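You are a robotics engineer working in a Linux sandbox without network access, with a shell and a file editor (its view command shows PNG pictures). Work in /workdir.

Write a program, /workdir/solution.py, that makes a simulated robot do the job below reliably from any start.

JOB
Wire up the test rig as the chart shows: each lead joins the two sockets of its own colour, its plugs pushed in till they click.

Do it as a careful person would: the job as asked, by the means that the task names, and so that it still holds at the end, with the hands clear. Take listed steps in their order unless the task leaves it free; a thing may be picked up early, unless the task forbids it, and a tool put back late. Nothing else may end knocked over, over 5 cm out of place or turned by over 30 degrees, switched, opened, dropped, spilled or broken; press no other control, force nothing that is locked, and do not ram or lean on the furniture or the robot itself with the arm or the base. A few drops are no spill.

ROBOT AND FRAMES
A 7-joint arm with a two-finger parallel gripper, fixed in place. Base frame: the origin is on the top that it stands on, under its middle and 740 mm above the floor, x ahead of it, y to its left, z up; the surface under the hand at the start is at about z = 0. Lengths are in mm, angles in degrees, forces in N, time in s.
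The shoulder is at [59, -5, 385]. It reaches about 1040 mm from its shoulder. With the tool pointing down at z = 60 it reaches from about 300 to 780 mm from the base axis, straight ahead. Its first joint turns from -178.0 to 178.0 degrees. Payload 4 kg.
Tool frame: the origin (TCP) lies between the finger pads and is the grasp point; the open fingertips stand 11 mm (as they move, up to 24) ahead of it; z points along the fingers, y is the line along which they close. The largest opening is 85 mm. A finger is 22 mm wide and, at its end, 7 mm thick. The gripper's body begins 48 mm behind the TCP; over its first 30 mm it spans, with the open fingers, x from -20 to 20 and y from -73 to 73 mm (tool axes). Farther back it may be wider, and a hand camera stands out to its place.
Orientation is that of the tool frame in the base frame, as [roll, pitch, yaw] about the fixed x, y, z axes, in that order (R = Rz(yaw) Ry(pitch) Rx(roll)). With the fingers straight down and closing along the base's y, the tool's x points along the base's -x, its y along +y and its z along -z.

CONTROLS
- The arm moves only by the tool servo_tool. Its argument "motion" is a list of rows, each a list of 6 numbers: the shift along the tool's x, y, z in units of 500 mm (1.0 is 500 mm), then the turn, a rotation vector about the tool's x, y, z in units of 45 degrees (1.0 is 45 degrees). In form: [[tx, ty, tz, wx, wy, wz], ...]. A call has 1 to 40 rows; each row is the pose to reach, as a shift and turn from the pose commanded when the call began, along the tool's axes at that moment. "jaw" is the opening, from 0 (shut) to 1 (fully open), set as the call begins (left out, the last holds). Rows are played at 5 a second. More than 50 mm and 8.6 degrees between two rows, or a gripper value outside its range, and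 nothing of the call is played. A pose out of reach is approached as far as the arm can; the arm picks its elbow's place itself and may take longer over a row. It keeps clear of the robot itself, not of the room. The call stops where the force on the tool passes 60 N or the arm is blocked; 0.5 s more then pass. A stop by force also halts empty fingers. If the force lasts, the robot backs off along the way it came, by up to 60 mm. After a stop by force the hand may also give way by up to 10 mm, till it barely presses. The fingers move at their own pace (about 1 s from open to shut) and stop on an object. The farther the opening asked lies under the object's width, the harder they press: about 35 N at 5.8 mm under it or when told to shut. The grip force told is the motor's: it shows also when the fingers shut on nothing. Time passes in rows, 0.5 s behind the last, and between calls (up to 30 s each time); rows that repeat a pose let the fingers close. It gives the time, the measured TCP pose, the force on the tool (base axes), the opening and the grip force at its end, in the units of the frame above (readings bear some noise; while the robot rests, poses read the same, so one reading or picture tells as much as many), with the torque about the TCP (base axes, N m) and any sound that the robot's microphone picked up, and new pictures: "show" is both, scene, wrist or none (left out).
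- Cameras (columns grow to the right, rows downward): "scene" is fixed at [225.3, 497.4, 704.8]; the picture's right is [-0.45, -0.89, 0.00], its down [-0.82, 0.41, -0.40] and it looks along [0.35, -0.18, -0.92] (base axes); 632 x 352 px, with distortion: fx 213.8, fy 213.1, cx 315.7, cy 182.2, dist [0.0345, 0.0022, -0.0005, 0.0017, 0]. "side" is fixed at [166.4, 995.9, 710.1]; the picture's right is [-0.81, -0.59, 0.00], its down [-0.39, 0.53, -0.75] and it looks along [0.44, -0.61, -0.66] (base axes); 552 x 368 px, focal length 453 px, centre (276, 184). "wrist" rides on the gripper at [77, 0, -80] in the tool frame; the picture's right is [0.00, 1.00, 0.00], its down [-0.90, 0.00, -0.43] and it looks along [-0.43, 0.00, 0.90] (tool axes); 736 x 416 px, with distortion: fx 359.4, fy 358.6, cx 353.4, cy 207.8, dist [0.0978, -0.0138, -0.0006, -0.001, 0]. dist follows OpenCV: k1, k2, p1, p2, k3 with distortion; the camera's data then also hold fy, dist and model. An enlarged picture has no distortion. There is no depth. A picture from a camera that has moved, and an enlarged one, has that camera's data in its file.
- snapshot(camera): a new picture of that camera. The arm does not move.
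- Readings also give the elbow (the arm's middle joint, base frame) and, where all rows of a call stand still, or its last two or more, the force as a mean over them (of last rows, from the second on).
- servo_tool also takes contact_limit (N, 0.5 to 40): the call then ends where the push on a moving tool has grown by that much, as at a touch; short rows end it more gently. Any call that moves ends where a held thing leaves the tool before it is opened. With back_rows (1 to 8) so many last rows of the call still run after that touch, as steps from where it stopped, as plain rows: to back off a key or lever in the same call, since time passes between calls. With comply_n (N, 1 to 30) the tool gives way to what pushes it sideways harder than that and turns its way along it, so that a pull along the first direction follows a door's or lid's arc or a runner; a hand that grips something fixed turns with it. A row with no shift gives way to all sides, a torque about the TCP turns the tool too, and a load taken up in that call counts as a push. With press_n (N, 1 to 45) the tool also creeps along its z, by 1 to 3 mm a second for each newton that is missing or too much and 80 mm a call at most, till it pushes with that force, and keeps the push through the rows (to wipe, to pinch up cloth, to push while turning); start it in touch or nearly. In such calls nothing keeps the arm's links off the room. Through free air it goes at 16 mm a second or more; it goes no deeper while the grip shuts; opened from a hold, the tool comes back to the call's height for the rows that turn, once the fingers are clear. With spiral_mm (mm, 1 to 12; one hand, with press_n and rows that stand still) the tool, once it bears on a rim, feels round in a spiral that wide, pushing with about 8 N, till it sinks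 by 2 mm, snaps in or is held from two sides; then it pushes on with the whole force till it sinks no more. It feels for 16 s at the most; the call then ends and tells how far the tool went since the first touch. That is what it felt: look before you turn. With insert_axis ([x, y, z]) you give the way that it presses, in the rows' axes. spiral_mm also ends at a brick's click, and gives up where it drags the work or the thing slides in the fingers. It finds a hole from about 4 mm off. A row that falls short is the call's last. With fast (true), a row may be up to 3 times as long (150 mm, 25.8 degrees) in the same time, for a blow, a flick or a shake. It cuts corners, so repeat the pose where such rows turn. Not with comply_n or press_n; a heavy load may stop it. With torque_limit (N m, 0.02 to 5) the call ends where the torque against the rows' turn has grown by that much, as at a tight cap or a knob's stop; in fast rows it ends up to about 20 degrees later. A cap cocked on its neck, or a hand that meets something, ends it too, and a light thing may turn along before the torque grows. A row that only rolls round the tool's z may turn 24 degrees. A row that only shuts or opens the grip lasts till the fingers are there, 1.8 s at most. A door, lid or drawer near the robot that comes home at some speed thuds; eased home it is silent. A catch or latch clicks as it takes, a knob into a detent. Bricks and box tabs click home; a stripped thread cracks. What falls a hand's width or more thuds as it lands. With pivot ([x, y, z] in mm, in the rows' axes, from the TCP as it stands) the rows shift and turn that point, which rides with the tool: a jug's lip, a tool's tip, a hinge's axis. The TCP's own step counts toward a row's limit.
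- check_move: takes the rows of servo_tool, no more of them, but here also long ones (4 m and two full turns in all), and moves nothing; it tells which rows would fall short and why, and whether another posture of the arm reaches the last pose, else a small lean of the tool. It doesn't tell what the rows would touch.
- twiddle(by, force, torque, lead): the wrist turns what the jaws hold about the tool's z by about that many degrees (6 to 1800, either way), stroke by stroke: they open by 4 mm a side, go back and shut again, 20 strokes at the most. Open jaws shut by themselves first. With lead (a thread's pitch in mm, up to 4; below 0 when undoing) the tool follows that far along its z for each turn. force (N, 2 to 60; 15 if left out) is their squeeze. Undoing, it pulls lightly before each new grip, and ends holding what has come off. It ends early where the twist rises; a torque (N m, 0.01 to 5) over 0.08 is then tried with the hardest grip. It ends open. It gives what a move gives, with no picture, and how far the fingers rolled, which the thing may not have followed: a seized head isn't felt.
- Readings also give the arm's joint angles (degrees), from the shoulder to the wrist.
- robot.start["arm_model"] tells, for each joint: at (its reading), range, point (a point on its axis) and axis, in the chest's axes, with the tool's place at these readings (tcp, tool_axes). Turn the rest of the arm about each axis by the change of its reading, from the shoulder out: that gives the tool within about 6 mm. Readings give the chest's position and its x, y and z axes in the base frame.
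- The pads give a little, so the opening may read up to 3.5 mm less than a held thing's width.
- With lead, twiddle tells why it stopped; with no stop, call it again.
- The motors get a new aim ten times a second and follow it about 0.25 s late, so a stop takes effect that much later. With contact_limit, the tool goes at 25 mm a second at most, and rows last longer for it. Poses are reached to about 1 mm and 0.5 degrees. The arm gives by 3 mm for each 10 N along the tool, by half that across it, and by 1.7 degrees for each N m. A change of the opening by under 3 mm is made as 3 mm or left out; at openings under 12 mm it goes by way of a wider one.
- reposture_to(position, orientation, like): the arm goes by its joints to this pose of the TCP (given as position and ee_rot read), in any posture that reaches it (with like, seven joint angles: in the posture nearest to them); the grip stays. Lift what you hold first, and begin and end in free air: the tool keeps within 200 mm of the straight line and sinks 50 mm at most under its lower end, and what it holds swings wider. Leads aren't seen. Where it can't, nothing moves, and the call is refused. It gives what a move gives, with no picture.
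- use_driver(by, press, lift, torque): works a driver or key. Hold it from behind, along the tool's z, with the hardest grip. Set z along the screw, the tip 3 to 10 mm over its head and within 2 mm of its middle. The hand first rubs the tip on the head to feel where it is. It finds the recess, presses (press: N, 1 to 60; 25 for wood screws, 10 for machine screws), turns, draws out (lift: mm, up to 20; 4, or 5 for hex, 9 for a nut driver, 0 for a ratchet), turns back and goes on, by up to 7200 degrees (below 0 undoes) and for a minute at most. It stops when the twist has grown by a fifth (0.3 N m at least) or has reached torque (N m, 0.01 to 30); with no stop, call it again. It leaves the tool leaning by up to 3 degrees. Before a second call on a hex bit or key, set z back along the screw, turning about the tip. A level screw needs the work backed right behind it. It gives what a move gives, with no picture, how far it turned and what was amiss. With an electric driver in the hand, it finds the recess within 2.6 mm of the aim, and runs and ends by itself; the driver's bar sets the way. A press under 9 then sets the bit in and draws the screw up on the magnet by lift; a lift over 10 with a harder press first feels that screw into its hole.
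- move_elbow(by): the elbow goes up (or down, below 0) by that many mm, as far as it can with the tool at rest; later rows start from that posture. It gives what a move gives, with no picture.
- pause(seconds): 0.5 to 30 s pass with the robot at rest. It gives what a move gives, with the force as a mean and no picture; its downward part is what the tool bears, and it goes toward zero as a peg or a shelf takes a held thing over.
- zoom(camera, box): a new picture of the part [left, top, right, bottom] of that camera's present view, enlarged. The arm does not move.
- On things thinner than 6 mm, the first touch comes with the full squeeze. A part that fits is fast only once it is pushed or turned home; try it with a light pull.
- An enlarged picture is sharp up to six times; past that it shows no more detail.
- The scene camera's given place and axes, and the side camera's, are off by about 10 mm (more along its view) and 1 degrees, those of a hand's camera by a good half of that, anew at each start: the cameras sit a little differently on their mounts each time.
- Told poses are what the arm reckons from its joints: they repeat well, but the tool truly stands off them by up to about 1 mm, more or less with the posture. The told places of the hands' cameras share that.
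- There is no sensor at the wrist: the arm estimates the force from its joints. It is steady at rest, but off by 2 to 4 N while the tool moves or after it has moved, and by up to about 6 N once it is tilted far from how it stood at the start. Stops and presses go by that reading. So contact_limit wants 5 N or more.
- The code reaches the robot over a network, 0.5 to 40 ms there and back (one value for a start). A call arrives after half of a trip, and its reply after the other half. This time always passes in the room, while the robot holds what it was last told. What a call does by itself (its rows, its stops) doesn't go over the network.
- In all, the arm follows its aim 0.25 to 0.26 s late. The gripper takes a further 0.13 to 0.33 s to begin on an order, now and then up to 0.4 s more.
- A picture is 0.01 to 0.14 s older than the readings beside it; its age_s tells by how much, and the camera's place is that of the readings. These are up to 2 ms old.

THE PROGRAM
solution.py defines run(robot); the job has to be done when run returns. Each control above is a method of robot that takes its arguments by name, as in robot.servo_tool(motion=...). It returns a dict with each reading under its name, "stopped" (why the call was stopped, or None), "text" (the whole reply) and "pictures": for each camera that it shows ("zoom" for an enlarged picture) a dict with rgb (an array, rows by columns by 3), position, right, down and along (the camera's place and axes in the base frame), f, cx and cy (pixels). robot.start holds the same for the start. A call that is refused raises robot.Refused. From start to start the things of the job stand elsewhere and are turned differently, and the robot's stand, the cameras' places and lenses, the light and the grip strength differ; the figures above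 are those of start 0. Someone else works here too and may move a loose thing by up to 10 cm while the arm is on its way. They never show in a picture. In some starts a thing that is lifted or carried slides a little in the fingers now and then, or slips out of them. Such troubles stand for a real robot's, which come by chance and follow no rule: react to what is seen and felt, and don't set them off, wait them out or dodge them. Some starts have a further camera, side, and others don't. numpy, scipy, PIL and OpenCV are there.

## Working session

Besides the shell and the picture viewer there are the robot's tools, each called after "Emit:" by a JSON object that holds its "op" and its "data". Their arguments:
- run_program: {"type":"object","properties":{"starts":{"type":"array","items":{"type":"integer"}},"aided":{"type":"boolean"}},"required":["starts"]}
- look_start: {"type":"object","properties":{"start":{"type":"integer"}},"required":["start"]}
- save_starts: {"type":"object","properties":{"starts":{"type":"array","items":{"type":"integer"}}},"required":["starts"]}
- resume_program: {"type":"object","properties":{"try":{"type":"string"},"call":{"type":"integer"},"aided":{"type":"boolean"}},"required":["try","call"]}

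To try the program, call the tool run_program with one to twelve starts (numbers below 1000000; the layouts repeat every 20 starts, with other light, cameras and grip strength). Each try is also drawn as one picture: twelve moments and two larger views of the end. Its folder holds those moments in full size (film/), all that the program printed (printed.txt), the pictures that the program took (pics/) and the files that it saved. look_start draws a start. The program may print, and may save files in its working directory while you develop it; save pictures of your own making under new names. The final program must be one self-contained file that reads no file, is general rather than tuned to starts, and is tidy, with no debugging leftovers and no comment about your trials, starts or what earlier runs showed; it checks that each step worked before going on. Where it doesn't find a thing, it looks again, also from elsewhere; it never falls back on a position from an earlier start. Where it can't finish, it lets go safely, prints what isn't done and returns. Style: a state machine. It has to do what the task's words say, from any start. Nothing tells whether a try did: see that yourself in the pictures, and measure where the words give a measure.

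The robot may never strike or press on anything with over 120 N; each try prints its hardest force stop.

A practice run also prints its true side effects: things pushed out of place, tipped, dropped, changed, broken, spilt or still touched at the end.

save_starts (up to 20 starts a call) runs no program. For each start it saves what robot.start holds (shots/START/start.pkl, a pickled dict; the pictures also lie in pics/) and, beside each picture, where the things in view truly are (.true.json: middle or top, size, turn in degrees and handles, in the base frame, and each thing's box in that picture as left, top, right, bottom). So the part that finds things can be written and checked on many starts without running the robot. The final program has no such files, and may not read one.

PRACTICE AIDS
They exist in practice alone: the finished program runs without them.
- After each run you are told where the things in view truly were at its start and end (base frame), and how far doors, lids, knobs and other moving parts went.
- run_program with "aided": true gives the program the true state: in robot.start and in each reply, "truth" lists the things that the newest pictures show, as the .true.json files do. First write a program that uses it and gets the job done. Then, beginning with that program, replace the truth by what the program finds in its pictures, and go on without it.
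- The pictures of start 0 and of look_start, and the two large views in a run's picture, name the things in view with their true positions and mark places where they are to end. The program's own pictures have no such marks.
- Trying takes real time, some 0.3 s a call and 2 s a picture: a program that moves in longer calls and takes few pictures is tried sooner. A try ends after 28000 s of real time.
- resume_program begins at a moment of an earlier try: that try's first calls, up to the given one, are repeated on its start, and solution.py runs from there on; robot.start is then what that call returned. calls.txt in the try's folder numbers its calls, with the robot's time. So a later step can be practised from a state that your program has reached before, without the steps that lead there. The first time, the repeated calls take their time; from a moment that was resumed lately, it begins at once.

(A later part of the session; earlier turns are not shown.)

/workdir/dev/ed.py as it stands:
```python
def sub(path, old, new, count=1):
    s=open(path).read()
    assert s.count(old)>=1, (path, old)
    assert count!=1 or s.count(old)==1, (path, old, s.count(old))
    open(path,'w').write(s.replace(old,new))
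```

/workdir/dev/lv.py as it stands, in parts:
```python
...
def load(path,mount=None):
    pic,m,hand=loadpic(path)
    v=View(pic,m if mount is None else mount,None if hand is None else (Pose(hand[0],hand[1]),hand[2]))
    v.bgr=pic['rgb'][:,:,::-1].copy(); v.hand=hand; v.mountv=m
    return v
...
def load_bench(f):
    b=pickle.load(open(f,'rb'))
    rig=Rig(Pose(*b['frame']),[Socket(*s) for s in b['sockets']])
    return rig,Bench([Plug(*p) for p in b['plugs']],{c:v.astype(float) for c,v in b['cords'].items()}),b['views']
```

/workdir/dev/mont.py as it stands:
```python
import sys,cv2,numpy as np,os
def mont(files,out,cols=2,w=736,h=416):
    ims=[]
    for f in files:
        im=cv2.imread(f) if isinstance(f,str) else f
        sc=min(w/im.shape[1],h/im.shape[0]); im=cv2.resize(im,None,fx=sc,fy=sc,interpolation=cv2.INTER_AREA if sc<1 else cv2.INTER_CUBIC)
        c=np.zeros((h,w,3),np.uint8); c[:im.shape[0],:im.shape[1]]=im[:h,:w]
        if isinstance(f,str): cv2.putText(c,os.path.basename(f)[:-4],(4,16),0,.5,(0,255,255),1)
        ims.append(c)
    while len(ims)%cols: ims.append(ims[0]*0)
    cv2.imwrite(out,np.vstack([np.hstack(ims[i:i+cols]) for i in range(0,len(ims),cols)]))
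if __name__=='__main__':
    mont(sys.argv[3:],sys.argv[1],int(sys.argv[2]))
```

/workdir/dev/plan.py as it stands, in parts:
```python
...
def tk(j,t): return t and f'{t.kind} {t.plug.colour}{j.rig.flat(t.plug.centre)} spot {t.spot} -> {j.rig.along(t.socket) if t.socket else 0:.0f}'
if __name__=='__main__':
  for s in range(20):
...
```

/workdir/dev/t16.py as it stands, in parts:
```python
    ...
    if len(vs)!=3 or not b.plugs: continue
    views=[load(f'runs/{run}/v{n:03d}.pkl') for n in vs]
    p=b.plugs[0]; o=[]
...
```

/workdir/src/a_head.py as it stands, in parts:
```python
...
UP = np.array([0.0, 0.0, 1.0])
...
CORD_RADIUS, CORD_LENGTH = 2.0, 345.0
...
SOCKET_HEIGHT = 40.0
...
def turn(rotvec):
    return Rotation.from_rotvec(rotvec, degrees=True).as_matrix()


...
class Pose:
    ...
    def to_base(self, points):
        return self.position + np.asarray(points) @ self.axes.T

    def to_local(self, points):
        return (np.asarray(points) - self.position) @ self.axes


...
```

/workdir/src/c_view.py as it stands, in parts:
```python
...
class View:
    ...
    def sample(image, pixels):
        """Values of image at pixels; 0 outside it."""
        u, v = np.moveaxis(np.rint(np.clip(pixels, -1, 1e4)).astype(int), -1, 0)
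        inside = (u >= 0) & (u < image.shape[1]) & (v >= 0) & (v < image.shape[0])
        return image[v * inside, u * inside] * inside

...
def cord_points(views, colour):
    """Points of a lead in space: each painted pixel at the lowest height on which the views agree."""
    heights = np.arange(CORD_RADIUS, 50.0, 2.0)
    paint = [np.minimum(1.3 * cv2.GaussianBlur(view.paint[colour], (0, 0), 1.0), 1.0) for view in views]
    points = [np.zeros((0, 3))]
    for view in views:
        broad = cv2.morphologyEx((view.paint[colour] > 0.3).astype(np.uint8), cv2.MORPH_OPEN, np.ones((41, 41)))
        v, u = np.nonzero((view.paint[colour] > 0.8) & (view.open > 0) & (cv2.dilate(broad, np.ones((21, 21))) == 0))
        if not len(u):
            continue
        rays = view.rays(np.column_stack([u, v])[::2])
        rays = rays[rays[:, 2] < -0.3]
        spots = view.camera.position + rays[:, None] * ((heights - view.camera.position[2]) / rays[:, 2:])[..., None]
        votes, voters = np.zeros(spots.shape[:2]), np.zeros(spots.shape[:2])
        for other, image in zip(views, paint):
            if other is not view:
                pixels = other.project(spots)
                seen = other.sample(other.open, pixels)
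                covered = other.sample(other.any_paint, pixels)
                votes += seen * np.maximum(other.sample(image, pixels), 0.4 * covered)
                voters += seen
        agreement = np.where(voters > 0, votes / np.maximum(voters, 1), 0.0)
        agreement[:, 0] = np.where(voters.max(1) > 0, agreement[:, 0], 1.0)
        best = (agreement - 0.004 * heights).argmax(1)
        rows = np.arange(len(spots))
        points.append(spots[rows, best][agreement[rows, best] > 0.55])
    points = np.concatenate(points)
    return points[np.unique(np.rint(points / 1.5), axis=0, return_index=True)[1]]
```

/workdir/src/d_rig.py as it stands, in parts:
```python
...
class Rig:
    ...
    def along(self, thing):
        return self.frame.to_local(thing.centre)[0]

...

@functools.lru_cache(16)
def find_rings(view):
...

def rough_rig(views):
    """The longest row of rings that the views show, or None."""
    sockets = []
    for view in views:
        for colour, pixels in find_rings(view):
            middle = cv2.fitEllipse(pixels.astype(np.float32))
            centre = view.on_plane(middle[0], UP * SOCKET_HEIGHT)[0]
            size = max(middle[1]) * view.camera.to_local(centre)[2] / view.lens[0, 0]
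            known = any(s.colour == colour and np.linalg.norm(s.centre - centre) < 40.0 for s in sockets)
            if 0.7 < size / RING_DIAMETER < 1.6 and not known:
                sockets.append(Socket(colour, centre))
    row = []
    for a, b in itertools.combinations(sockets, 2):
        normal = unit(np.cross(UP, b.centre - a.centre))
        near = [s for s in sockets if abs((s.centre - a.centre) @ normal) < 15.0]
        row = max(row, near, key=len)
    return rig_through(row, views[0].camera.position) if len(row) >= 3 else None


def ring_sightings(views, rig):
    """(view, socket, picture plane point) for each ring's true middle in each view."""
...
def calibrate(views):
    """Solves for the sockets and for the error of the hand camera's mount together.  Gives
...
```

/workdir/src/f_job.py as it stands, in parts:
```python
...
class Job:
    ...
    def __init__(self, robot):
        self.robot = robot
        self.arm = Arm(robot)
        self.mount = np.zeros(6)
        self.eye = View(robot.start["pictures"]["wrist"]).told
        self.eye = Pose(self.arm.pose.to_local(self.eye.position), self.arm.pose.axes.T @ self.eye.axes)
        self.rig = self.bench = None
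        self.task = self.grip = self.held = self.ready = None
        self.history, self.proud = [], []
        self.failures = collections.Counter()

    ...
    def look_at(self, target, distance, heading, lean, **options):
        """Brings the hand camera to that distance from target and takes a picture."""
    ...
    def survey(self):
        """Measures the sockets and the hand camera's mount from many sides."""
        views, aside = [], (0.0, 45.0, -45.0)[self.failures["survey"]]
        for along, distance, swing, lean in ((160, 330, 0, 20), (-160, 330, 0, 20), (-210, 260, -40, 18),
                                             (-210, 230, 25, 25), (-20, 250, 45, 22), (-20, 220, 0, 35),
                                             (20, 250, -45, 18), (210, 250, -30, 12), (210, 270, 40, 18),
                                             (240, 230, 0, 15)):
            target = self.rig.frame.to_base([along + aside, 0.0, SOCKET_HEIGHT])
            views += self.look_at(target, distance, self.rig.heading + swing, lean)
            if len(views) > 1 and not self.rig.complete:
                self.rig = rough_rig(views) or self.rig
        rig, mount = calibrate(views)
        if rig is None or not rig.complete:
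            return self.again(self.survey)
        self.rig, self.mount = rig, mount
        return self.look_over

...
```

```bash
cd /workdir && cat dev/lv.py dev/ringv.py dev/build.sh dev/ed.py dev/lg.sh dev/vs.py dev/maps.py; ls runs; ls runs/014_start15 | head -80; df -h . | tail -1
```

```text
import sys; sys.path.insert(0,'dev')
import pickle,glob,time,json,os
_src=''.join(open(f).read() for f in sorted(glob.glob('src/[a-y]_*.py'))); exec(_src)
from mont import mont
def loadpic(path):
    pic,mount,hand=pickle.load(open(path,'rb'))
    pic=dict(pic); pic['rgb']=cv2.imdecode(pic['rgb'],1)
    return pic,mount,hand
def load(path,mount=None):
    pic,m,hand=loadpic(path)
    v=View(pic,m if mount is None else mount,None if hand is None else (Pose(hand[0],hand[1]),hand[2]))
    v.bgr=pic['rgb'][:,:,::-1].copy(); v.hand=hand; v.mountv=m
    return v
def truth(s):
    T={}
    for f in glob.glob(f'shots/{s%20}/pics/*.true.json'):
        for t in json.load(open(f))['things']:
            if 'plug' in t['name']: T[(t['name'].split()[0],tuple(t['centre']))]=t['yaw']
    return T
BGR={'red':(40,40,230),'green':(40,170,40),'blue':(230,110,40),'yellow':(0,190,220)}
def draw_map(rig,cords,plugs=(),sc=1.0):
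    im=np.full((int(420*sc),int(860*sc),3),255,np.uint8)
    P=lambda s,d:(int((s+460)*sc),int((340-d)*sc))
    cv2.line(im,P(-460,0),P(400,0),(0,0,0),1)
    for c,pts in cords.items():
        for s,d,z in rig.frame.to_local(pts):
            cv2.circle(im,P(s,d),0 if sc<1.5 else 1,BGR[c] if z<7 else tuple(int(v*.45) for v in BGR[c]),-1)
            cv2.circle(im,P(s,-75+z),0,BGR[c],-1)
    for k in rig.sockets:
        s,d,z=rig.frame.to_local(k.centre); cv2.circle(im,P(s,-8),int(5*sc),BGR[k.colour],-1 if k.filled else 1)
    for p in plugs:
        a,b=rig.frame.to_local([p.centre-14*p.axis,p.tip]); cv2.arrowedLine(im,P(*a[:2]),P(*b[:2]),(0,0,0),1,tipLength=.25)
    return im
def load_bench(f):
    b=pickle.load(open(f,'rb'))
    rig=Rig(Pose(*b['frame']),[Socket(*s) for s in b['sockets']])
    return rig,Bench([Plug(*p) for p in b['plugs']],{c:v.astype(float) for c,v in b['cords'].items()}),b['views']
exec(open('dev/lv.py').read())
run=sys.argv[1]; s=float(sys.argv[2])
rig=load_bench(sorted(glob.glob(f'runs/{run}/b*.pkl'))[0])[0]
m=loadpic(sorted(glob.glob(f'runs/{run}/v*.pkl'))[-1])[1]
sock=min(rig.sockets,key=lambda k:abs(rig.along(k)-s)); ims=[]
for n in sys.argv[3:]:
    v=load(f'runs/{run}/v{int(n):03d}.pkl',m); u,w=v.project(sock.centre).astype(int)
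    if not (30<u<700 and 30<w<380): continue
    c=np.clip(v.bgr[w-30:w+30,u-30:u+30]*2.0,0,255).astype(np.uint8)
    p=cv2.cvtColor((v.paint[sock.colour][w-30:w+30,u-30:u+30]*255).astype(np.uint8),cv2.COLOR_GRAY2BGR)
    im=cv2.resize(np.hstack([c,p]),(480,240),interpolation=cv2.INTER_NEAREST); cv2.putText(im,n,(5,20),0,.7,(0,255,255),2); ims.append(im)
mont(ims,'dev/b.png',4,480,240)
#!/bin/bash
cd /workdir
if [ "$1" = final ]; then cat src/[a-y]_*.py > solution.py; else cat src/[a-z]_*.py > solution.py; fi
python3 -c "import ast;ast.parse(open('solution.py').read())"
def sub(path, old, new, count=1):
    s=open(path).read()
    assert s.count(old)>=1, (path, old)
    assert count!=1 or s.count(old)==1, (path, old, s.count(old))
    open(path,'w').write(s.replace(old,new))
#!/bin/bash
# lg.sh RUN from to : log of tasks from..to (1-based)
grep -v "bench \|seats\|options" /workdir/runs/$1/log.txt | sed 's/stopped in row/r/; s/plug in/in/; s/     */ /' | awk -v a=$2 -v b=$3 '/TASK/{c++} c>=a&&c<=b' | cut -c1-${4:-200}
exec(open('dev/lv.py').read())
run=sys.argv[1]; cols=int(sys.argv[2]); ims=[]
for n in sys.argv[3:]:
    im=loadpic(f'runs/{run}/v{int(n):03d}.pkl')[0]['rgb'][:,:,::-1].copy(); cv2.putText(im,n,(5,20),0,.7,(0,255,255),2); ims.append(im)
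w=min(736,1800//cols); mont(ims,'dev/b.png',cols,w,w*416//736)
exec(open('dev/lv.py').read())
run=sys.argv[1]; ims=[]
lo,hi=(int(sys.argv[2]),int(sys.argv[3])) if len(sys.argv)>3 else (0,9999)
for f in sorted(glob.glob(f'runs/{run}/b*.pkl')):
    rig,b,vs=load_bench(f)
    if len(vs)<4 or not lo<=vs[0]<=hi: continue
    im=draw_map(rig,b.cords,b.plugs,0.75); cv2.putText(im,str(vs[0]),(5,20),0,.6,(0,0,0),1); cv2.rectangle(im,(0,0),im.shape[1::-1],(0,0,0),1); ims.append(im)
mont(ims[:12],'dev/a.png',3,645,315)
002_start0
003_start0
004_start0
005_start0
006_start0
006_start10
006_start13
006_start17
006_start19
006_start3
007_start0
008_start0
008_start1
009_start1
010_start0
011_start1
012_start2
012_start3
012_start4
012_start5
013_start10
013_start3
013_start6
013_start7
013_start8
013_start9
014_start11
014_start12
014_start13
014_start14
014_start15
014_start16
014_start17
014_start18
014_start19
015_start14
016_start18
017_start5
018_start12
018_start14
018_start18
018_start9
b034.pkl
b038.pkl
b042.pkl
b046.pkl
b050.pkl
b054.pkl
b059.pkl
b063.pkl
b069.pkl
b073.pkl
b078.pkl
b082.pkl
b088.pkl
b092.pkl
b098.pkl
b102.pkl
b108.pkl
b112.pkl
b118.pkl
b122.pkl
b128.pkl
b132.pkl
b138.pkl
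b142.pkl
b148.pkl
calls.txt
film
film.png
log.txt
pics
printed.txt
solution.py
v001.pkl
v002.pkl
v003.pkl
v004.pkl
v005.pkl
v006.pkl
v007.pkl
v008.pkl
v009.pkl
v010.pkl
v011.pkl
v012.pkl
v013.pkl
v014.pkl
v015.pkl
v016.pkl
v017.pkl
v018.pkl
v019.pkl
v020.pkl
v021.pkl
v022.pkl
v023.pkl
v024.pkl
v025.pkl
v026.pkl
v027.pkl
v028.pkl
v029.pkl
v030.pkl
v031.pkl
v032.pkl
v033.pkl
v034.pkl
v035.pkl
v036.pkl
v037.pkl
v038.pkl
v039.pkl
v040.pkl
v041.pkl
v042.pkl
v043.pkl
v044.pkl
v045.pkl
v046.pkl
v047.pkl
v048.pkl
/dev/vda        252G  4.7G   77G   6% /
```

```bash
cd /workdir && grep -H "\[survey\]" runs/01[2-8]*/log.txt | sed 's/runs.//; s/log.txt//' | awk '{print $1,$5}' | tr '\n' ' '; cat > dev/surv.py <<'EOF'
exec(open('dev/lv.py').read())
import re
np.set_printoptions(precision=1,suppress=True,linewidth=200)
def rounds(run):
    t=open(f'runs/{run}/log.txt').read()
    marks=[(m.group(1),int(m.group(2))) for m in re.finditer(r'\[(survey|look_over)\] call \d+ t=\S+ v(\d+)',t)]
    return [(a[1]+1,b[1]) for a,b in zip(marks,marks[1:]) if a[0]=='survey']
if __name__=='__main__':
  for run in sys.argv[1:]:
    run=run.replace('runs/','')
    ref=load_bench(sorted(glob.glob(f'runs/{run}/b*.pkl'))[0])[0]
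    for a,b in rounds(run):
        views=[load(f'runs/{run}/v{n:03d}.pkl',np.zeros(6)) for n in range(a,b+1)]
        t=time.time(); rig,m=calibrate(views)
        S=ring_sightings(views,rig) if rig else []
        order=sorted(range(len(rig.sockets)),key=lambda i:rig.along(rig.sockets[i]))
        err=[min((ref.frame.to_local(s.centre)-ref.frame.to_local(k.centre) for k in ref.sockets),key=np.linalg.norm) for s in rig.sockets]
        res=[np.linalg.norm((lambda l:l[:2]/l[2])(v.camera.to_local(rig.sockets[i].centre))-f)*360 for v,i,f in S]
        print(run,a,rig.complete,[sum(i==k for _,i,_ in S) for k in order],'res %.2f %.2f'%(np.median(res),max(res)),'maxerr',np.abs(err).max(0),'%.1fs'%(time.time()-t))
EOF
python3 dev/surv.py runs/01[2-4]* runs/018*
```

```text
012_start2/:[survey] v3 012_start3/:[survey] v4 012_start3/:[survey] v14 012_start3/:[survey] v24 012_start4/:[survey] v3 012_start5/:[survey] v3 013_start10/:[survey] v11 013_start3/:[survey] v3 013_start6/:[survey] v4 013_start7/:[survey] v4 013_start8/:[survey] v3 013_start9/:[survey] v11 014_start11/:[survey] v11 014_start12/:[survey] v6 014_start13/:[survey] v3 014_start14/:[survey] v4 014_start15/:[survey] v3 014_start15/:[survey] v13 014_start15/:[survey] v23 014_start16/:[survey] v3 014_start17/:[survey] v10 014_start18/:[survey] v8 014_start19/:[survey] v3 018_start12/:[survey] v6 018_start14/:[survey] v5 018_start18/:[survey] v8 018_start9/:[survey] v11 012_start2 4 True [3, 5, 6, 6, 7, 7, 6, 4] res 0.26 1.08 maxerr [0. 0. 0.] 0.4sTraceback (most recent call last):
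  File "/workdir/dev/surv.py", line 11, in <module>
    ref=load_bench(sorted(glob.glob(f'runs/{run}/b*.pkl'))[0])[0]
                   ~~~~~~~~~~~~~~~~~~~~~~~~~~~~~~~~~~~~~~~^^^
IndexError: list index out of range
```

```bash
cd /workdir && python3 - <<'EOF'
s=open('dev/surv.py').read()
s=s.replace("    ref=load_bench(sorted(glob.glob(f'runs/{run}/b*.pkl'))[0])[0]\n","    bs=sorted(glob.glob(f'runs/{run}/b*.pkl')); ref=load_bench(bs[0])[0] if bs else None\n")
s=s.replace("        S=ring","        ref=ref or rig\n        S=ring")
open('dev/surv.py','w').write(s)
EOF
python3 dev/surv.py runs/01[2-4]* runs/018*
```

```text
012_start2 4 True [3, 5, 6, 6, 7, 7, 6, 4] res 0.26 1.08 maxerr [0. 0. 0.] 0.4s
012_start3 5 True [3, 4, 7, 6, 6, 6, 5, 4] res 0.28 1.99 maxerr [0. 0. 0.] 0.9s
012_start3 15 True [2, 3, 5, 6, 6, 6, 6, 4] res 0.27 1.77 maxerr [0.4 0.4 0.4] 0.4s
012_start4 4 True [3, 5, 6, 6, 6, 7, 6, 4] res 0.21 0.55 maxerr [0. 0. 0.] 0.4s
012_start5 4 True [3, 5, 7, 6, 6, 8, 6, 4] res 0.11 0.31 maxerr [0. 0. 0.] 0.5s
013_start10 12 True [3, 6, 6, 5, 6, 6, 6, 4] res 0.17 0.42 maxerr [0. 0. 0.] 0.5s
013_start3 4 True [3, 5, 5, 4, 5, 7, 5, 4] res 0.26 0.83 maxerr [0. 0. 0.] 0.4s
013_start6 5 True [3, 5, 6, 5, 7, 8, 7, 4] res 0.21 0.68 maxerr [0. 0. 0.] 0.5s
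013_start7 5 True [3, 5, 7, 5, 6, 8, 6, 4] res 0.33 0.67 maxerr [0. 0. 0.] 0.5s
013_start8 4 True [3, 5, 5, 4, 5, 6, 7, 4] res 0.27 1.70 maxerr [0. 0. 0.] 0.4s
013_start9 12 True [3, 5, 6, 5, 6, 7, 6, 4] res 0.20 0.65 maxerr [0. 0. 0.] 0.4s
014_start11 12 True [3, 5, 6, 6, 6, 8, 6, 4] res 0.31 1.29 maxerr [0. 0. 0.] 0.6s
014_start12 7 True [3, 5, 6, 4, 7, 8, 7, 4] res 0.12 0.52 maxerr [0. 0. 0.] 0.5s
014_start13 4 True [3, 5, 6, 5, 7, 6, 6, 4] res 0.25 0.81 maxerr [0. 0. 0.] 0.5s
014_start14 5 True [3, 5, 7, 6, 6, 6, 6, 4] res 0.18 0.52 maxerr [0. 0. 0.] 0.4s
014_start15 4 False [5, 7, 5, 6, 6, 6, 4] res 0.20 0.54 maxerr [0.4 0.2 0.1] 0.4s
014_start15 14 False [3, 6, 6, 6, 5, 8, 4] res 0.23 0.59 maxerr [0.3 0.2 0.2] 0.5s
014_start15 24 True [2, 6, 6, 5, 8, 8, 4, 4] res 0.19 0.35 maxerr [0. 0. 0.] 0.4s
014_start16 4 True [3, 5, 7, 7, 6, 8, 6, 4] res 0.21 0.72 maxerr [0. 0. 0.] 0.6s
014_start17 11 True [3, 6, 6, 5, 5, 7, 6, 4] res 0.30 1.03 maxerr [0. 0. 0.] 0.5s
014_start18 9 True [3, 5, 6, 6, 6, 8, 6, 4] res 0.25 0.73 maxerr [0. 0. 0.] 0.5s
014_start19 4 True [3, 5, 6, 5, 5, 6, 6, 4] res 0.29 0.86 maxerr [0. 0. 0.] 0.5s
018_start12 7 True [3, 5, 6, 4, 7, 8, 7, 4] res 0.18 0.42 maxerr [0. 0. 0.] 0.6s
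018_start14 6 True [3, 5, 7, 6, 6, 7, 6, 4] res 0.20 0.70 maxerr [0. 0. 0.] 0.5s
018_start18 9 True [3, 5, 6, 7, 6, 8, 7, 4] res 0.24 0.83 maxerr [0. 0. 0.] 0.5s
018_start9 12 True [3, 5, 6, 6, 6, 7, 6, 4] res 0.19 0.71 maxerr [0. 0. 0.] 0.4s
```

```bash
cd /workdir && python3 - <<'EOF'
exec(open('dev/ed.py').read())
s=open('src/d_rig.py').read()
a=s.index('@functools.lru_cache(16)'); b=s.index('def rough_rig')
new='''def round_part(outline):
    """The part of an outline that lies on one ellipse, bites left out; None if that is too little."""
    hull = cv2.convexHull(outline)
    pixels = outline[:, 0].astype(np.float32)
    keep = np.array([cv2.pointPolygonTest(hull, tuple(map(float, pixel)), True) < 1.0 for pixel in pixels])
    for _ in range(3):
        if keep.sum() < 12:
            return None
        centre, size, angle = cv2.fitEllipse(pixels[keep])
        local = (pixels - centre) @ turn(UP * angle)[:2, :2] / np.maximum(np.array(size) / 2.0, 1.0)
        beyond = (np.linalg.norm(local, axis=1) - 1.0) * min(size) / 2.0
        keep = beyond > -0.7 - 0.012 * min(size)
    sectors = np.unique(np.degrees(np.arctan2(*local[keep].T)) // 20.0)
    smooth = len(sectors) >= 15 and np.sqrt(np.mean(beyond[keep] ** 2)) < 0.35 + 0.012 * min(size)
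    return pixels[keep] if smooth else None


@functools.lru_cache(40)
def find_rings(view):
    """Outlines (colour, pixels) of coloured rings with a hole, on a dark ground."""
    rings = []
    for colour, paint in view.paint.items():
        strength = paint * view.chroma
        solid = (paint > 0.5) & (strength > 0.5 * cv2.dilate(strength, np.ones((5, 5), np.uint8)))
        for outline in cv2.findContours(solid.astype(np.uint8), cv2.RETR_EXTERNAL, cv2.CHAIN_APPROX_NONE)[0]:
            if cv2.contourArea(outline) < 50 or (pixels := round_part(outline)) is None:
                continue
            centre, size, _ = cv2.fitEllipse(pixels)
            around = centre + (pixels - centre) * (1.25 + 4.0 / min(size))
            band = np.median(view.sample(view.chroma, centre + (pixels - centre) * 0.6))
            if (view.sample(view.open, around).all() and view.sample(view.dark, around).mean() > 0.6
                    and view.sample(view.chroma, np.array(centre)) < 0.85 * band):
                rings.append((colour, pixels))
    return rings


'''
open('src/d_rig.py','w').write(s[:a]+new+s[b:])
sub('src/d_rig.py','cv2.fitEllipse(pixels.astype(np.float32))','cv2.fitEllipse(pixels)')
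EOF
python3 dev/surv.py runs/01[2-4]* runs/018*; python3 dev/vs.py 014_start15 3 4 5 6 7 8 9 10 11 12
```

```text
012_start2 4 True [3, 5, 6, 6, 7, 7, 6, 4] res 0.26 1.08 maxerr [0. 0. 0.] 0.5s
012_start3 5 True [3, 4, 7, 6, 6, 6, 5, 4] res 0.29 1.99 maxerr [0. 0. 0.] 0.9s
012_start3 15 True [3, 3, 5, 7, 6, 6, 6, 4] res 0.30 1.74 maxerr [0.4 0.4 0.4] 0.6s
012_start4 4 True [3, 5, 6, 6, 6, 7, 6, 4] res 0.21 0.52 maxerr [0. 0. 0.] 0.5s
012_start5 4 True [3, 5, 7, 6, 6, 8, 6, 4] res 0.11 0.31 maxerr [0. 0. 0.] 0.6s
013_start10 12 True [3, 6, 6, 5, 6, 6, 6, 4] res 0.17 0.42 maxerr [0. 0. 0.] 0.5s
013_start3 4 True [3, 5, 5, 5, 5, 7, 5, 4] res 0.31 0.85 maxerr [0.  0.  0.1] 0.5s
013_start6 5 True [3, 5, 6, 5, 7, 8, 7, 4] res 0.21 0.68 maxerr [0. 0. 0.] 0.6s
013_start7 5 True [3, 5, 7, 6, 6, 8, 6, 4] res 0.36 0.68 maxerr [0.2 0.1 0.1] 0.5s
013_start8 4 True [3, 5, 5, 5, 7, 6, 7, 4] res 0.27 3.34 maxerr [0.2 0.  0.2] 0.4s
013_start9 12 True [3, 5, 6, 5, 6, 7, 6, 4] res 0.20 0.65 maxerr [0. 0. 0.] 0.4s
014_start11 12 True [3, 5, 7, 6, 6, 8, 6, 4] res 0.32 1.28 maxerr [0. 0. 0.] 0.7s
014_start12 7 True [3, 5, 6, 4, 7, 8, 7, 4] res 0.12 0.53 maxerr [0. 0. 0.] 0.5s
014_start13 4 True [3, 5, 6, 6, 7, 6, 6, 4] res 0.24 0.84 maxerr [0.  0.1 0. ] 0.5s
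014_start14 5 True [3, 5, 7, 6, 6, 7, 6, 4] res 0.18 1.02 maxerr [0.  0.  0.1] 0.5s
014_start15 4 True [3, 5, 7, 6, 6, 6, 6, 4] res 0.22 0.55 maxerr [0.4 0.2 0.1] 0.5s
014_start15 14 True [2, 3, 6, 7, 6, 6, 8, 4] res 0.25 2.15 maxerr [0.3 0.2 0.2] 0.5s
014_start15 24 True [3, 6, 6, 5, 8, 8, 4, 4] res 0.20 0.34 maxerr [0.1 0.  0. ] 0.4s
014_start16 4 True [3, 5, 7, 7, 6, 8, 6, 4] res 0.21 0.72 maxerr [0. 0. 0.] 0.6s
014_start17 11 True [3, 6, 6, 5, 5, 7, 6, 4] res 0.30 1.03 maxerr [0. 0. 0.] 0.5s
014_start18 9 True [3, 5, 6, 6, 6, 8, 6, 4] res 0.25 0.71 maxerr [0. 0. 0.] 0.6s
014_start19 4 True [3, 5, 6, 5, 5, 6, 7, 4] res 0.23 1.71 maxerr [0.  0.1 0.1] 0.5s
018_start12 7 True [3, 5, 6, 4, 7, 8, 7, 4] res 0.18 0.41 maxerr [0. 0. 0.] 0.6s
018_start14 6 True [3, 5, 7, 6, 6, 7, 6, 4] res 0.20 0.70 maxerr [0. 0. 0.] 0.5s
018_start18 9 True [3, 5, 6, 7, 6, 8, 7, 4] res 0.24 0.83 maxerr [0. 0. 0.] 0.5s
018_start9 12 True [3, 5, 6, 6, 6, 7, 6, 4] res 0.19 0.71 maxerr [0. 0. 0.] 0.5s
```

View /workdir/dev/b.png

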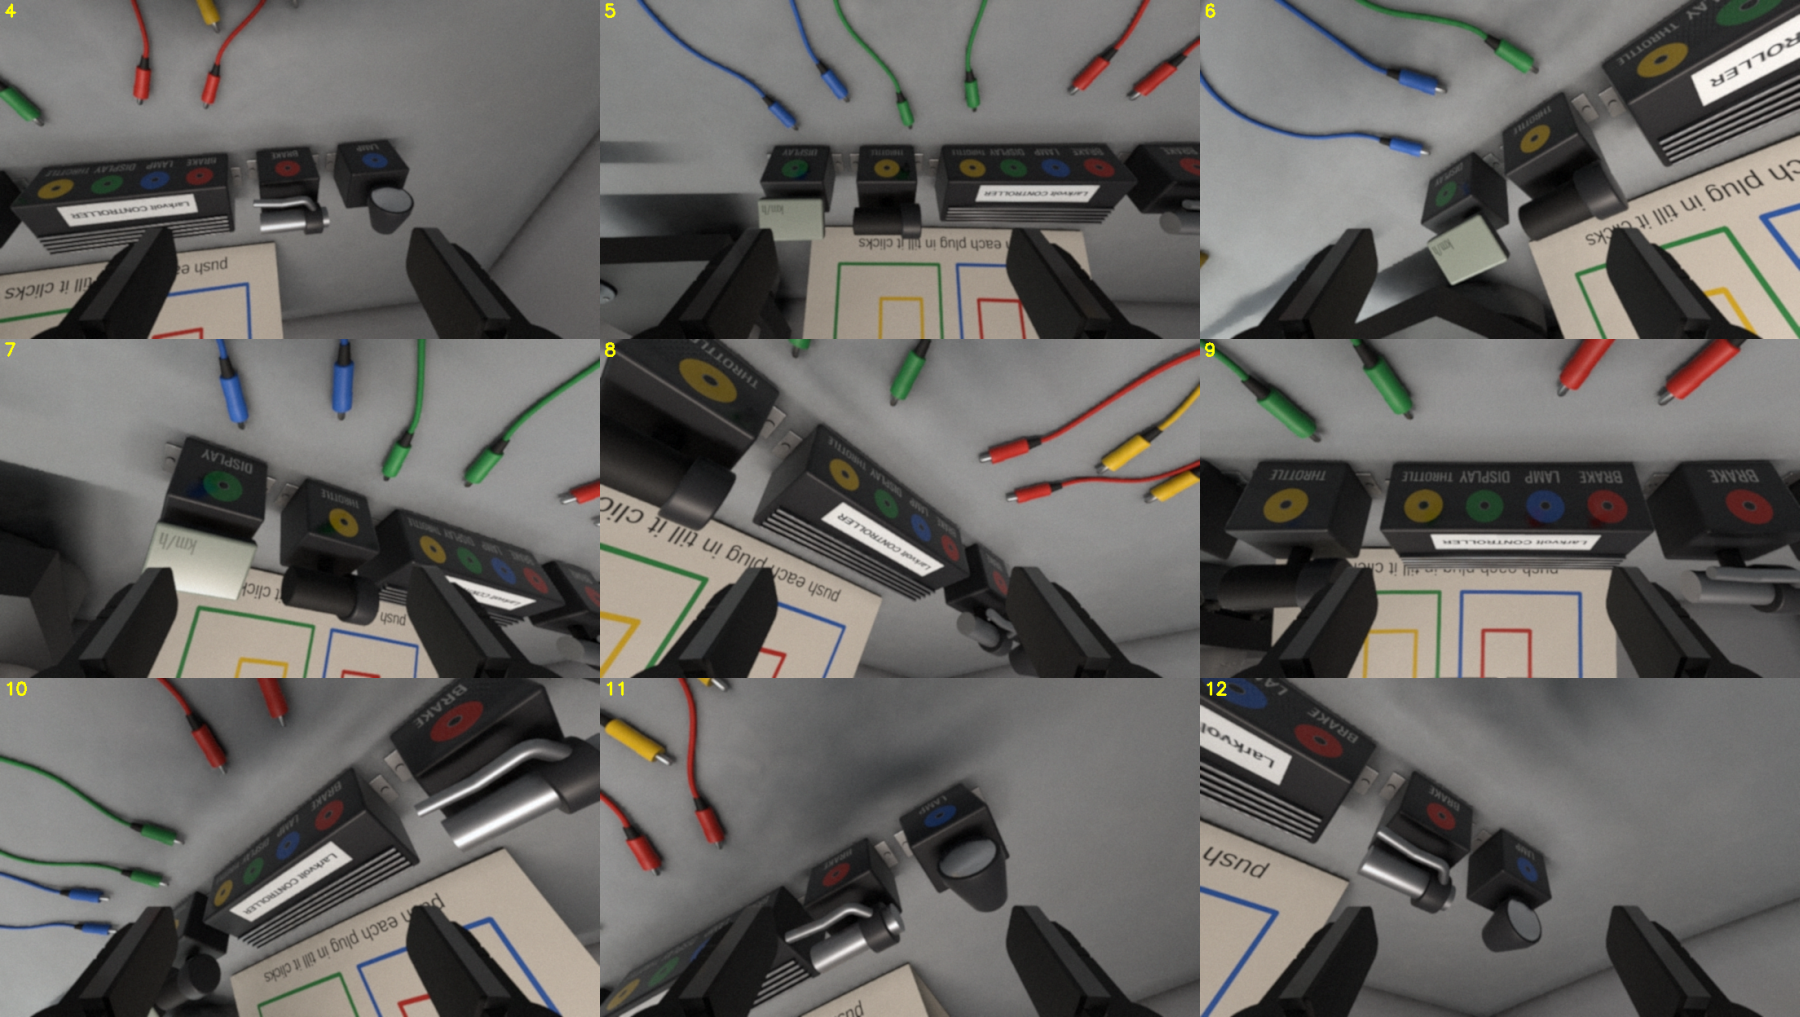

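```bash
cd /workdir && python3 - <<'EOF'
exec(open('dev/ed.py').read())
sub('src/f_job.py','''        """Measures the sockets and the hand camera's mount from many sides."""
        views, aside = [], (0.0, 45.0, -45.0)[self.failures["survey"]]
        for along, distance, swing, lean in ((160, 330, 0, 20), (-160, 330, 0, 20), (-210, 260, -40, 18),
                                             (-210, 230, 25, 25), (-20, 250, 45, 22), (-20, 220, 0, 35),
                                             (20, 250, -45, 18), (210, 250, -30, 12), (210, 270, 40, 18),
                                             (240, 230, 0, 15)):
            target = self.rig.frame.to_base([along + aside, 0.0, SOCKET_HEIGHT])
            views += self.look_at(target, distance, self.rig.heading + swing, lean)
            if len(views) > 1 and not self.rig.complete:
                self.rig = rough_rig(views) or self.rig
        rig, mount = calibrate(views)
''','''        """Measures the sockets and the hand camera's mount from many sides; from more, if one is missing."""
        views = self.socket_views
        aside, flatter = ((0.0, 0.0), (45.0, 10.0), (-45.0, -6.0))[self.failures["survey"]]
        for along, distance, swing, lean in ((160, 330, 0, 20), (-160, 330, 0, 20), (-210, 260, -40, 18),
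                                             (-250, 230, -5, 35), (-210, 230, 25, 25), (-20, 250, 45, 22),
                                             (-20, 220, 0, 35), (20, 250, -45, 18), (210, 250, -30, 12),
                                             (210, 270, 40, 18), (240, 230, 0, 15)):
            target = self.rig.frame.to_base([along + aside, 0.0, SOCKET_HEIGHT])
            views += self.look_at(target, distance, self.rig.heading + swing, lean + flatter)
            if len(views) > 1 and not self.rig.complete:
                self.rig = rough_rig(views) or self.rig
        rig, mount = calibrate(views)
''')
sub('src/f_job.py','''        self.history, self.proud = [], []
''','''        self.socket_views, self.history, self.proud = [], [], []
''')
sub('src/d_rig.py','''    mount = np.zeros(6)
    for _ in range(3):
        rig = rough_rig(views)
''','''    mount = np.zeros(6)
    for _ in range(3):
        rig = rough_rig(views)
''')
sub('src/c_view.py','heights = np.arange(CORD_RADIUS, 50.0, 2.0)','heights = np.arange(CORD_RADIUS, 72.0, 2.0)')
EOF
dev/build.sh
```

```text
(no output)
```

Emit:
{"op": "run_program", "data": {"starts": [21,27,33,35,37,39], "aided": true}}

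```text
start 21: the program ran to its end; ended at 581 s after 341 calls; force stops 0; side effects: none; picture: runs/019_start21/film.png
truly, at the start (base frame, mm): blue lead middle [144.0, 453.0, 3.0]; blue plug middle [199.0, 364.0, 6.0], turned -167.0 degrees; blue plug middle [132.0, 349.0, 6.0], turned -167.0 degrees; red lead middle [447.0, 516.0, 4.0]; red plug middle [479.0, 411.0, 6.0], turned 178.0 degrees; red plug middle [401.0, 423.0, 9.0], turned 174.0 degrees; yellow lead middle [586.0, 439.0, 3.0]; yellow plug middle [586.0, 334.0, 6.0], turned 161.0 degrees; yellow plug middle [520.0, 356.0, 6.0], turned 161.0 degrees; green lead middle [354.0, 467.0, 3.0]; green plug middle [344.0, 362.0, 6.0], turned 155.0 degrees; green plug middle [281.0, 392.0, 6.0], turned 155.0 degrees; wiring chart middle [472.0, 41.0, 133.0], turned -160.0 degrees
truly, at the end (base frame, mm): blue lead middle [506.0, 396.0, 23.0]; blue plug middle [630.0, 313.0, 40.0], turned -179.0 degrees; blue plug middle [392.0, 313.0, 40.0], turned -180.0 degrees; red lead middle [487.0, 409.0, 17.0]; red plug middle [530.0, 313.0, 40.0], turned -180.0 degrees; red plug middle [436.0, 313.0, 40.0], turned 180.0 degrees; yellow lead middle [258.0, 409.0, 18.0]; yellow plug middle [304.0, 313.0, 40.0], turned -180.0 degrees; yellow plug middle [210.0, 313.0, 40.0], turned 180.0 degrees; green lead middle [227.0, 397.0, 25.0]; green plug middle [348.0, 313.0, 41.0], turned -180.0 degrees; green plug middle [110.0, 313.0, 40.0], turned 180.0 degrees
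lo su, Y1+, Y2+, R1+, R2 L in al pr4 ba ca in al pr pu re, B1+, B2+, G1+, G2+ ov ve fi

start 27: the program ran to its end; ended at 895 s after 489 calls; force stops 0; side effects: none; picture: runs/019_start27/film.png
truly, at the start (base frame, mm): blue lead middle [229.0, 557.0, -1.0]; blue plug middle [280.0, 459.0, 6.0], turned -169.0 degrees; blue plug middle [198.0, 458.0, 7.0], turned -177.0 degrees; red lead middle [416.0, 492.0, 3.0]; red plug middle [431.0, 390.0, 6.0], turned 166.0 degrees; red plug middle [362.0, 400.0, 6.0], turned 171.0 degrees; yellow lead middle [527.0, 502.0, 4.0]; yellow plug middle [597.0, 428.0, 6.0], turned -153.0 degrees; yellow plug middle [550.0, 402.0, 6.0], turned -150.0 degrees; green lead middle [205.0, 446.0, 3.0]; green plug middle [258.0, 355.0, 6.0], turned -169.0 degrees; green plug middle [190.0, 342.0, 6.0], turned -169.0 degrees
truly, at the end (base frame, mm): blue lead middle [507.0, 398.0, 20.0]; blue plug middle [630.0, 313.0, 40.0], turned -179.0 degrees; blue plug middle [392.0, 313.0, 40.0], turned 180.0 degrees; red lead middle [508.0, 398.0, 20.0]; red plug middle [530.0, 313.0, 40.0], turned -180.0 degrees; red plug middle [436.0, 313.0, 40.0], turned -180.0 degrees; yellow lead middle [257.0, 409.0, 17.0]; yellow plug middle [304.0, 313.0, 40.0], turned -180.0 degrees; yellow plug middle [210.0, 313.0, 40.0], turned -180.0 degrees; green lead middle [229.0, 393.0, 15.0]; green plug middle [348.0, 313.0, 40.0], turned -179.0 degrees; green plug middle [110.0, 313.0, 40.0], turned 180.0 degrees
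lo su, R1+, R2+, Yp, B1+, B2+, G1+, G2+, Y1+, Yu+, Yu+, Yu+, Yu+, Y2 L in al pr2 pu re ov ve fi

start 33: the program ran to its end; ended at 637 s after 394 calls; force stops 0; side effects: none; picture: runs/019_start33/film.png
truly, at the start (base frame, mm): blue lead middle [245.0, 528.0, 3.0]; blue plug middle [286.0, 428.0, 7.0], turned -176.0 degrees; blue plug middle [215.0, 429.0, 7.0], turned -176.0 degrees; red lead middle [480.0, 448.0, 3.0]; red plug middle [492.0, 344.0, 6.0], turned 167.0 degrees; red plug middle [424.0, 360.0, 6.0], turned 167.0 degrees; yellow lead middle [591.0, 548.0, 0.0]; yellow plug middle [623.0, 449.0, 6.0], turned 179.0 degrees; yellow plug middle [555.0, 450.0, 6.0], turned 179.0 degrees; green lead middle [249.0, 447.0, 3.0]; green plug middle [297.0, 353.0, 6.0], turned -173.0 degrees; green plug middle [228.0, 344.0, 6.0], turned -172.0 degrees; wiring chart middle [400.0, 27.0, 133.0], turned -170.0 degrees
truly, at the end (base frame, mm): blue lead middle [512.0, 396.0, 22.0]; blue plug middle [630.0, 313.0, 40.0], turned -180.0 degrees; blue plug middle [392.0, 313.0, 40.0], turned -180.0 degrees; red lead middle [483.0, 409.0, 17.0]; red plug middle [530.0, 313.0, 40.0], turned -180.0 degrees; red plug middle [436.0, 313.0, 40.0], turned -180.0 degrees; yellow lead middle [255.0, 410.0, 19.0]; yellow plug middle [304.0, 313.0, 40.0], turned 180.0 degrees; yellow plug middle [210.0, 313.0, 40.0], turned -180.0 degrees; green lead middle [228.0, 393.0, 16.0]; green plug middle [348.0, 313.0, 40.0], turned -180.0 degrees; green plug middle [110.0, 313.0, 40.0], turned 180.0 degrees; wiring chart middle [400.0, 27.0, 133.0], turned -170.0 degrees
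lo su, R1+, R2+, B1+, Bu+, B2+ ov ve, Bh ap gr pu re, G1+, G2+, Y1+, Y2+ ov ve fi

start 35: the program ran to its end; ended at 620 s after 375 calls; force stops 0; side effects: none; picture: runs/019_start35/film.png
truly, at the start (base frame, mm): blue lead middle [178.0, 449.0, 3.0]; blue plug middle [259.0, 382.0, 6.0], turned -149.0 degrees; blue plug middle [200.0, 346.0, 6.0], turned -149.0 degrees; red lead middle [565.0, 478.0, 4.0]; red plug middle [560.0, 381.0, 6.0], turned 157.0 degrees; red plug middle [500.0, 389.0, 6.0], turned 158.0 degrees; yellow lead middle [573.0, 555.0, 0.0]; yellow plug middle [636.0, 469.0, 6.0], turned -164.0 degrees; yellow plug middle [567.0, 452.0, 6.0], turned -163.0 degrees; green lead middle [331.0, 455.0, 3.0]; green plug middle [395.0, 372.0, 6.0], turned -162.0 degrees; green plug middle [329.0, 350.0, 6.0], turned -162.0 degrees; wiring chart middle [402.0, 33.0, 133.0], turned 179.0 degrees
truly, at the end (base frame, mm): blue lead middle [612.0, 396.0, 23.0]; blue plug middle [730.0, 313.0, 40.0], turned -179.0 degrees; blue plug middle [492.0, 313.0, 40.0], turned -180.0 degrees; red lead middle [584.0, 409.0, 17.0]; red plug middle [630.0, 313.0, 40.0], turned -180.0 degrees; red plug middle [536.0, 313.0, 40.0], turned 180.0 degrees; yellow lead middle [358.0, 412.0, 29.0]; yellow plug middle [404.0, 313.0, 40.0], turned -180.0 degrees; yellow plug middle [310.0, 313.0, 40.0], turned 180.0 degrees; green lead middle [322.0, 400.0, 31.0]; green plug middle [447.0, 314.0, 40.0], turned -176.0 degrees; green plug middle [211.0, 315.0, 41.0], turned 178.0 degrees
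lo su, Bp, G1+, G2+, Y1+, Y2+, R1+, R2+, B1 H in la re, B1+, B2+ ov ve fi

start 37: the program ran to its end; ended at 574 s after 338 calls; force stops 0; side effects: none; picture: runs/019_start37/film.png
truly, at the start (base frame, mm): blue lead middle [400.0, 684.0, 3.0]; blue plug middle [332.0, 604.0, 6.0], turned 120.0 degrees; blue plug middle [297.0, 664.0, 6.0], turned 120.0 degrees; red lead middle [415.0, 340.0, 2.0]; red plug middle [311.0, 314.0, 6.0], turned 87.0 degrees; red plug middle [322.0, 376.0, 6.0], turned 87.0 degrees; yellow lead middle [456.0, 231.0, -1.0]; yellow plug middle [360.0, 190.0, 6.0], turned 95.0 degrees; yellow plug middle [355.0, 258.0, 6.0], turned 94.0 degrees; green lead middle [409.0, 474.0, 3.0]; green plug middle [313.0, 427.0, 6.0], turned 94.0 degrees; green plug middle [310.0, 496.0, 6.0], turned 99.0 degrees
truly, at the end (base frame, mm): blue lead middle [296.0, 291.0, 24.0]; blue plug middle [213.0, 170.0, 40.0], turned 90.0 degrees; blue plug middle [213.0, 408.0, 40.0], turned 90.0 degrees; red lead middle [309.0, 319.0, 17.0]; red plug middle [213.0, 270.0, 40.0], turned 90.0 degrees; red plug middle [213.0, 364.0, 40.0], turned 90.0 degrees; yellow lead middle [310.0, 540.0, 19.0]; yellow plug middle [213.0, 496.0, 40.0], turned 90.0 degrees; yellow plug middle [213.0, 590.0, 40.0], turned 90.0 degrees; green lead middle [293.0, 571.0, 16.0]; green plug middle [213.0, 452.0, 40.0], turned 90.0 degrees; green plug middle [213.0, 690.0, 40.0], turned 89.0 degrees; wiring chart middle [-99.0, 556.0, 133.0], turned 96.0 degrees
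lo su, R1+, R2+, B1 H in al pr2 pu re, B2 L in al pr2 pu re, G1+, G2+, Y1 H in al pr2 pu re, Y2+ ov ve fi

start 39: the program ran to its end; ended at 543 s after 317 calls; force stops 0; side effects: none; picture: runs/019_start39/film.png
truly, at the start (base frame, mm): blue lead middle [362.0, 729.0, 3.0]; blue plug middle [279.0, 665.0, 6.0], turned 109.0 degrees; blue plug middle [257.0, 730.0, 6.0], turned 109.0 degrees; red lead middle [390.0, 376.0, 3.0]; red plug middle [298.0, 325.0, 6.0], turned 99.0 degrees; red plug middle [287.0, 394.0, 6.0], turned 99.0 degrees; yellow lead middle [392.0, 193.0, 3.0]; yellow plug middle [287.0, 185.0, 6.0], turned 75.0 degrees; yellow plug middle [305.0, 252.0, 6.0], turned 75.0 degrees; green lead middle [425.0, 468.0, 4.0]; green plug middle [328.0, 426.0, 7.0], turned 93.0 degrees; green plug middle [323.0, 498.0, 6.0], turned 94.0 degrees
truly, at the end (base frame, mm): blue lead middle [296.0, 291.0, 23.0]; blue plug middle [213.0, 170.0, 40.0], turned 90.0 degrees; blue plug middle [213.0, 408.0, 40.0], turned 90.0 degrees; red lead middle [309.0, 317.0, 17.0]; red plug middle [213.0, 270.0, 40.0], turned 90.0 degrees; red plug middle [213.0, 364.0, 40.0], turned 90.0 degrees; yellow lead middle [309.0, 541.0, 18.0]; yellow plug middle [213.0, 496.0, 40.0], turned 90.0 degrees; yellow plug middle [213.0, 590.0, 40.0], turned 89.0 degrees; green lead middle [294.0, 570.0, 16.0]; green plug middle [213.0, 452.0, 40.0], turned 90.0 degrees; green plug middle [213.0, 690.0, 40.0], turned 89.0 degrees
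lo su, G1+, G2+, Y1+, Y2+, R1+, R2+, B1+, B2+ ov ve fi
```

```bash
cd /workdir && dev/lg.sh 019_start35 2 3 220; echo ......; dev/lg.sh 019_start35 8 12 220; python3 dev/maps.py 019_start35
```

```text
 TASK green[-140.4   51.4    6.4] h18 p1 sc1.00 lay in spot [-30. 150.] -> -260
 plan_grip green[-140.6   50.9    6.4] h19 p1 sc1.00 lay in spot [-30. 150.] -> -260 cost 0.00 held [-5.   0.  19.3] lean -1 roll 0 ERR [0.7 0.2 0.4] h1 p0
 plan_grip green[-140.6   51.     6.4] h19 p1 sc0.98 lay in spot [-30. 150.] -> -260 cost 0.00 held [-5.  -0.  19.3] lean -1 roll -0 ERR [0.7 0.3 0.4] h1 p0
 fit_held_plug v32 [-5.1 -0.  19.1] p-1.4 -> [-5.6  0.1 19.1] p-1.5 sc1.00 TRUE [-5.  -0.7 19.4] p-1
 hole_offset v33 0.25
 call 87 stop: r 10: LIMIT | heard None F[-1.2, 1.5, -0.8] w12.5 at [-260.2   25.9   59.2]
 after probe: tip-socket [-0.  -3.4  0.3] rot [179.8, -0.9, 89.8]
 call 88 stop: r 18: LIMIT | heard snap F[-0.1, 1.4, -1.7] w12.5 at [-260.1   18.9   59.6]
 after push: tip-socket [  0.4 -10.2   0.4] rot [179.9, -1.5, 90.4]
[look_over] call 90 t=137.2 v33 cpu 11
 TASK green[-36.7 145.8   6.4] h78 p1 sc1.00 in -> -22
 plan_grip green[-36.2 145.8   6.4] h79 p1 sc1.00 in -> -22 cost 0.00 held [-5.  -0.  19.3] lean -1 roll 0 ERR [0.2 0.  0.4] h1 p0
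 plan_grip green[-36.3 145.8   6.4] h78 p1 sc1.00 in -> -22 cost 0.00 held [-5.  -0.  19.3] lean -1 roll 0 ERR [ 0.1 -0.   0.4] h0 p0
 fit_held_plug v42 [-4.9  0.  19.2] p-1.4 -> [-5.5  0.6 19.2] p-1.8 sc1.00 TRUE [-4.8  0.2 19.4] p-2
 hole_offset v43 0.3
 call 118 stop: r 11: LIMIT | heard None F[-0.4, 0.8, -1.5] w12.5 at [-22.3  24.8  59.1]
 after probe: tip-socket [ 0.4 -4.3  0.3] rot [-179.8, -0.9, 90.1]
 call 119 stop: r 18: LIMIT | heard snap F[-2.2, 1.3, -0.5] w12.5 at [-22.4  18.6  59.5]
 after push: tip-socket [  0.6 -10.4   0.5] rot [179.6, -1.2, 90.3]
[look_over] call 121 t=183.3 v43 cpu 15
......
 TASK blue[-209.6   84.1    6.4] h24 p1 sc0.95 lay in spot [120. 105.] -> 260
 plan_grip blue[-209.6   83.5    6.4] h24 p1 sc0.99 lay in spot [120. 105.] -> 260 cost 0.96 held [-2.   0.  19.5] lean 3 roll 0 ERR [ 0.7 -0.2  0.4] h-0 p0
 plan_grip blue[-209.4   83.6    6.4] h24 p1 sc0.85 lay in spot [120. 105.] -> 260 cost 0.92 held [-5.  -0.  19.3] lean -1 roll 0 ERR [ 0.9 -0.1  0.4] h-0 p0
 fit_held_plug v92 [-4.6  0.  19.4] p-1.1 -> [-3.9  0.2 19.5] p-48.5 sc1.00 TRUE [-5.7  0.2 21.9] p-51
[lay_down] call 283 t=474.7 v92 cpu 37
 call 285 stop: r 11: LIMIT | heard None F[-0.3, -1.3, 1.2] w12.5 at [224.5  78.8  42.2]
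[look_over] call 287 t=480.6 v92 cpu 37
 TASK blue[235.5  72.8   8.2] h43 p15 sc1.00 lay in spot [105. 120.] -> 260
 plan_grip blue[235.4  73.2   8.5] h44 p14 sc1.00 lay in spot [105. 120.] -> 260 cost 1.11 held [-5.   2.6 20.9] lean -1 roll 2 ERR [ 0.8  0.2 -0.5] h4 p1
 plan_grip blue[235.5  73.2   8.5] h43 p14 sc0.97 lay in spot [105. 120.] -> 260 cost 1.41 held [-5.   0.1 21.6] lean -1 roll 5 ERR [ 0.8  0.2 -0.5] h3 p1
 fit_held_plug v101 [-6.   0.  21.3] p-1.4 -> [-7.1  0.5 21.3] p-1.3 sc1.00 TRUE [-6.3  0.4 21. ] p0
 hole_offset v102 0.15
 call 320 stop: r 12: LIMIT | heard None F[-0.9, 1.3, -1.7] w12.5 at [257.3  26.9  60.9]
 after probe: tip-socket [ 0.  -4.1  0.2] rot [174.1, -0.2, 90.2]
 call 321 stop: r 19: LIMIT | heard snap F[-1.5, 1.6, -1.8] w12.5 at [257.6  19.9  61.2]
 after push: tip-socket [  0.6 -10.9   0.1] rot [173.5, -0.9, 90.3]
[look_over] call 323 t=551.7 v102 cpu 42
 TASK blue[ 98.2 125.4   6.4] h-48 p1 sc1.00 in -> 22
 plan_grip blue[ 98.  125.    6.4] h-48 p1 sc1.00 in -> 22 cost 0.00 held [-5.  -0.  19.3] lean -1 roll 0 ERR [ 0.4  0.1 -0.6] h-1 p2
 plan_grip blue[ 97.6 125.    6.4] h-48 p1 sc1.00 in -> 22 cost 0.00 held [-5.  -0.  19.3] lean -1 roll 0 ERR [ 0.   0.1 -0.6] h-1 p2
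 fit_held_plug v111 [-4.3  0.  19.6] p-1.6 -> [-5.   0.6 19.6] p-1.3 sc1.00 TRUE [-3.6 -0.1 19. ] p2
 hole_offset v112 0.23
 call 351 stop: r 13: LIMIT | heard None F[-0.3, -0.1, 0.2] w12.5 at [21.9 23.3 59.7]
 after probe: tip-socket [ 0.8 -5.5  0.5] rot [-180.0, -0.5, 90.4]
 call 352 stop: r 17: LIMIT | heard snap F[-0.1, 0.8, -0.4] w12.5 at [21.5 18.1 59.6]
 after push: tip-socket [  0.7 -10.8   0.5] rot [179.4, -0.3, 90.5]
[look_over] call 354 t=598.0 v112 cpu 46
[verify] call 363 t=605.6 v116 cpu 48
 measure_seating [117, 118, 119, 120, 121] r66:0.0/-0 r160:0.3/-0 y-66:-0.1/-1 g-22:0.6/-1 b22:0.2/-3 b260:-0.0/1 y-160:-0.3/0 g-260:1.2/-1
[finish] call 373 t=616.7 v121 cpu 49
TRACE lo su, Bp, G1+, G2+, Y1+, Y2+, R1+, R2+, B1 H in la re, B1+, B2+ ov ve fi
```

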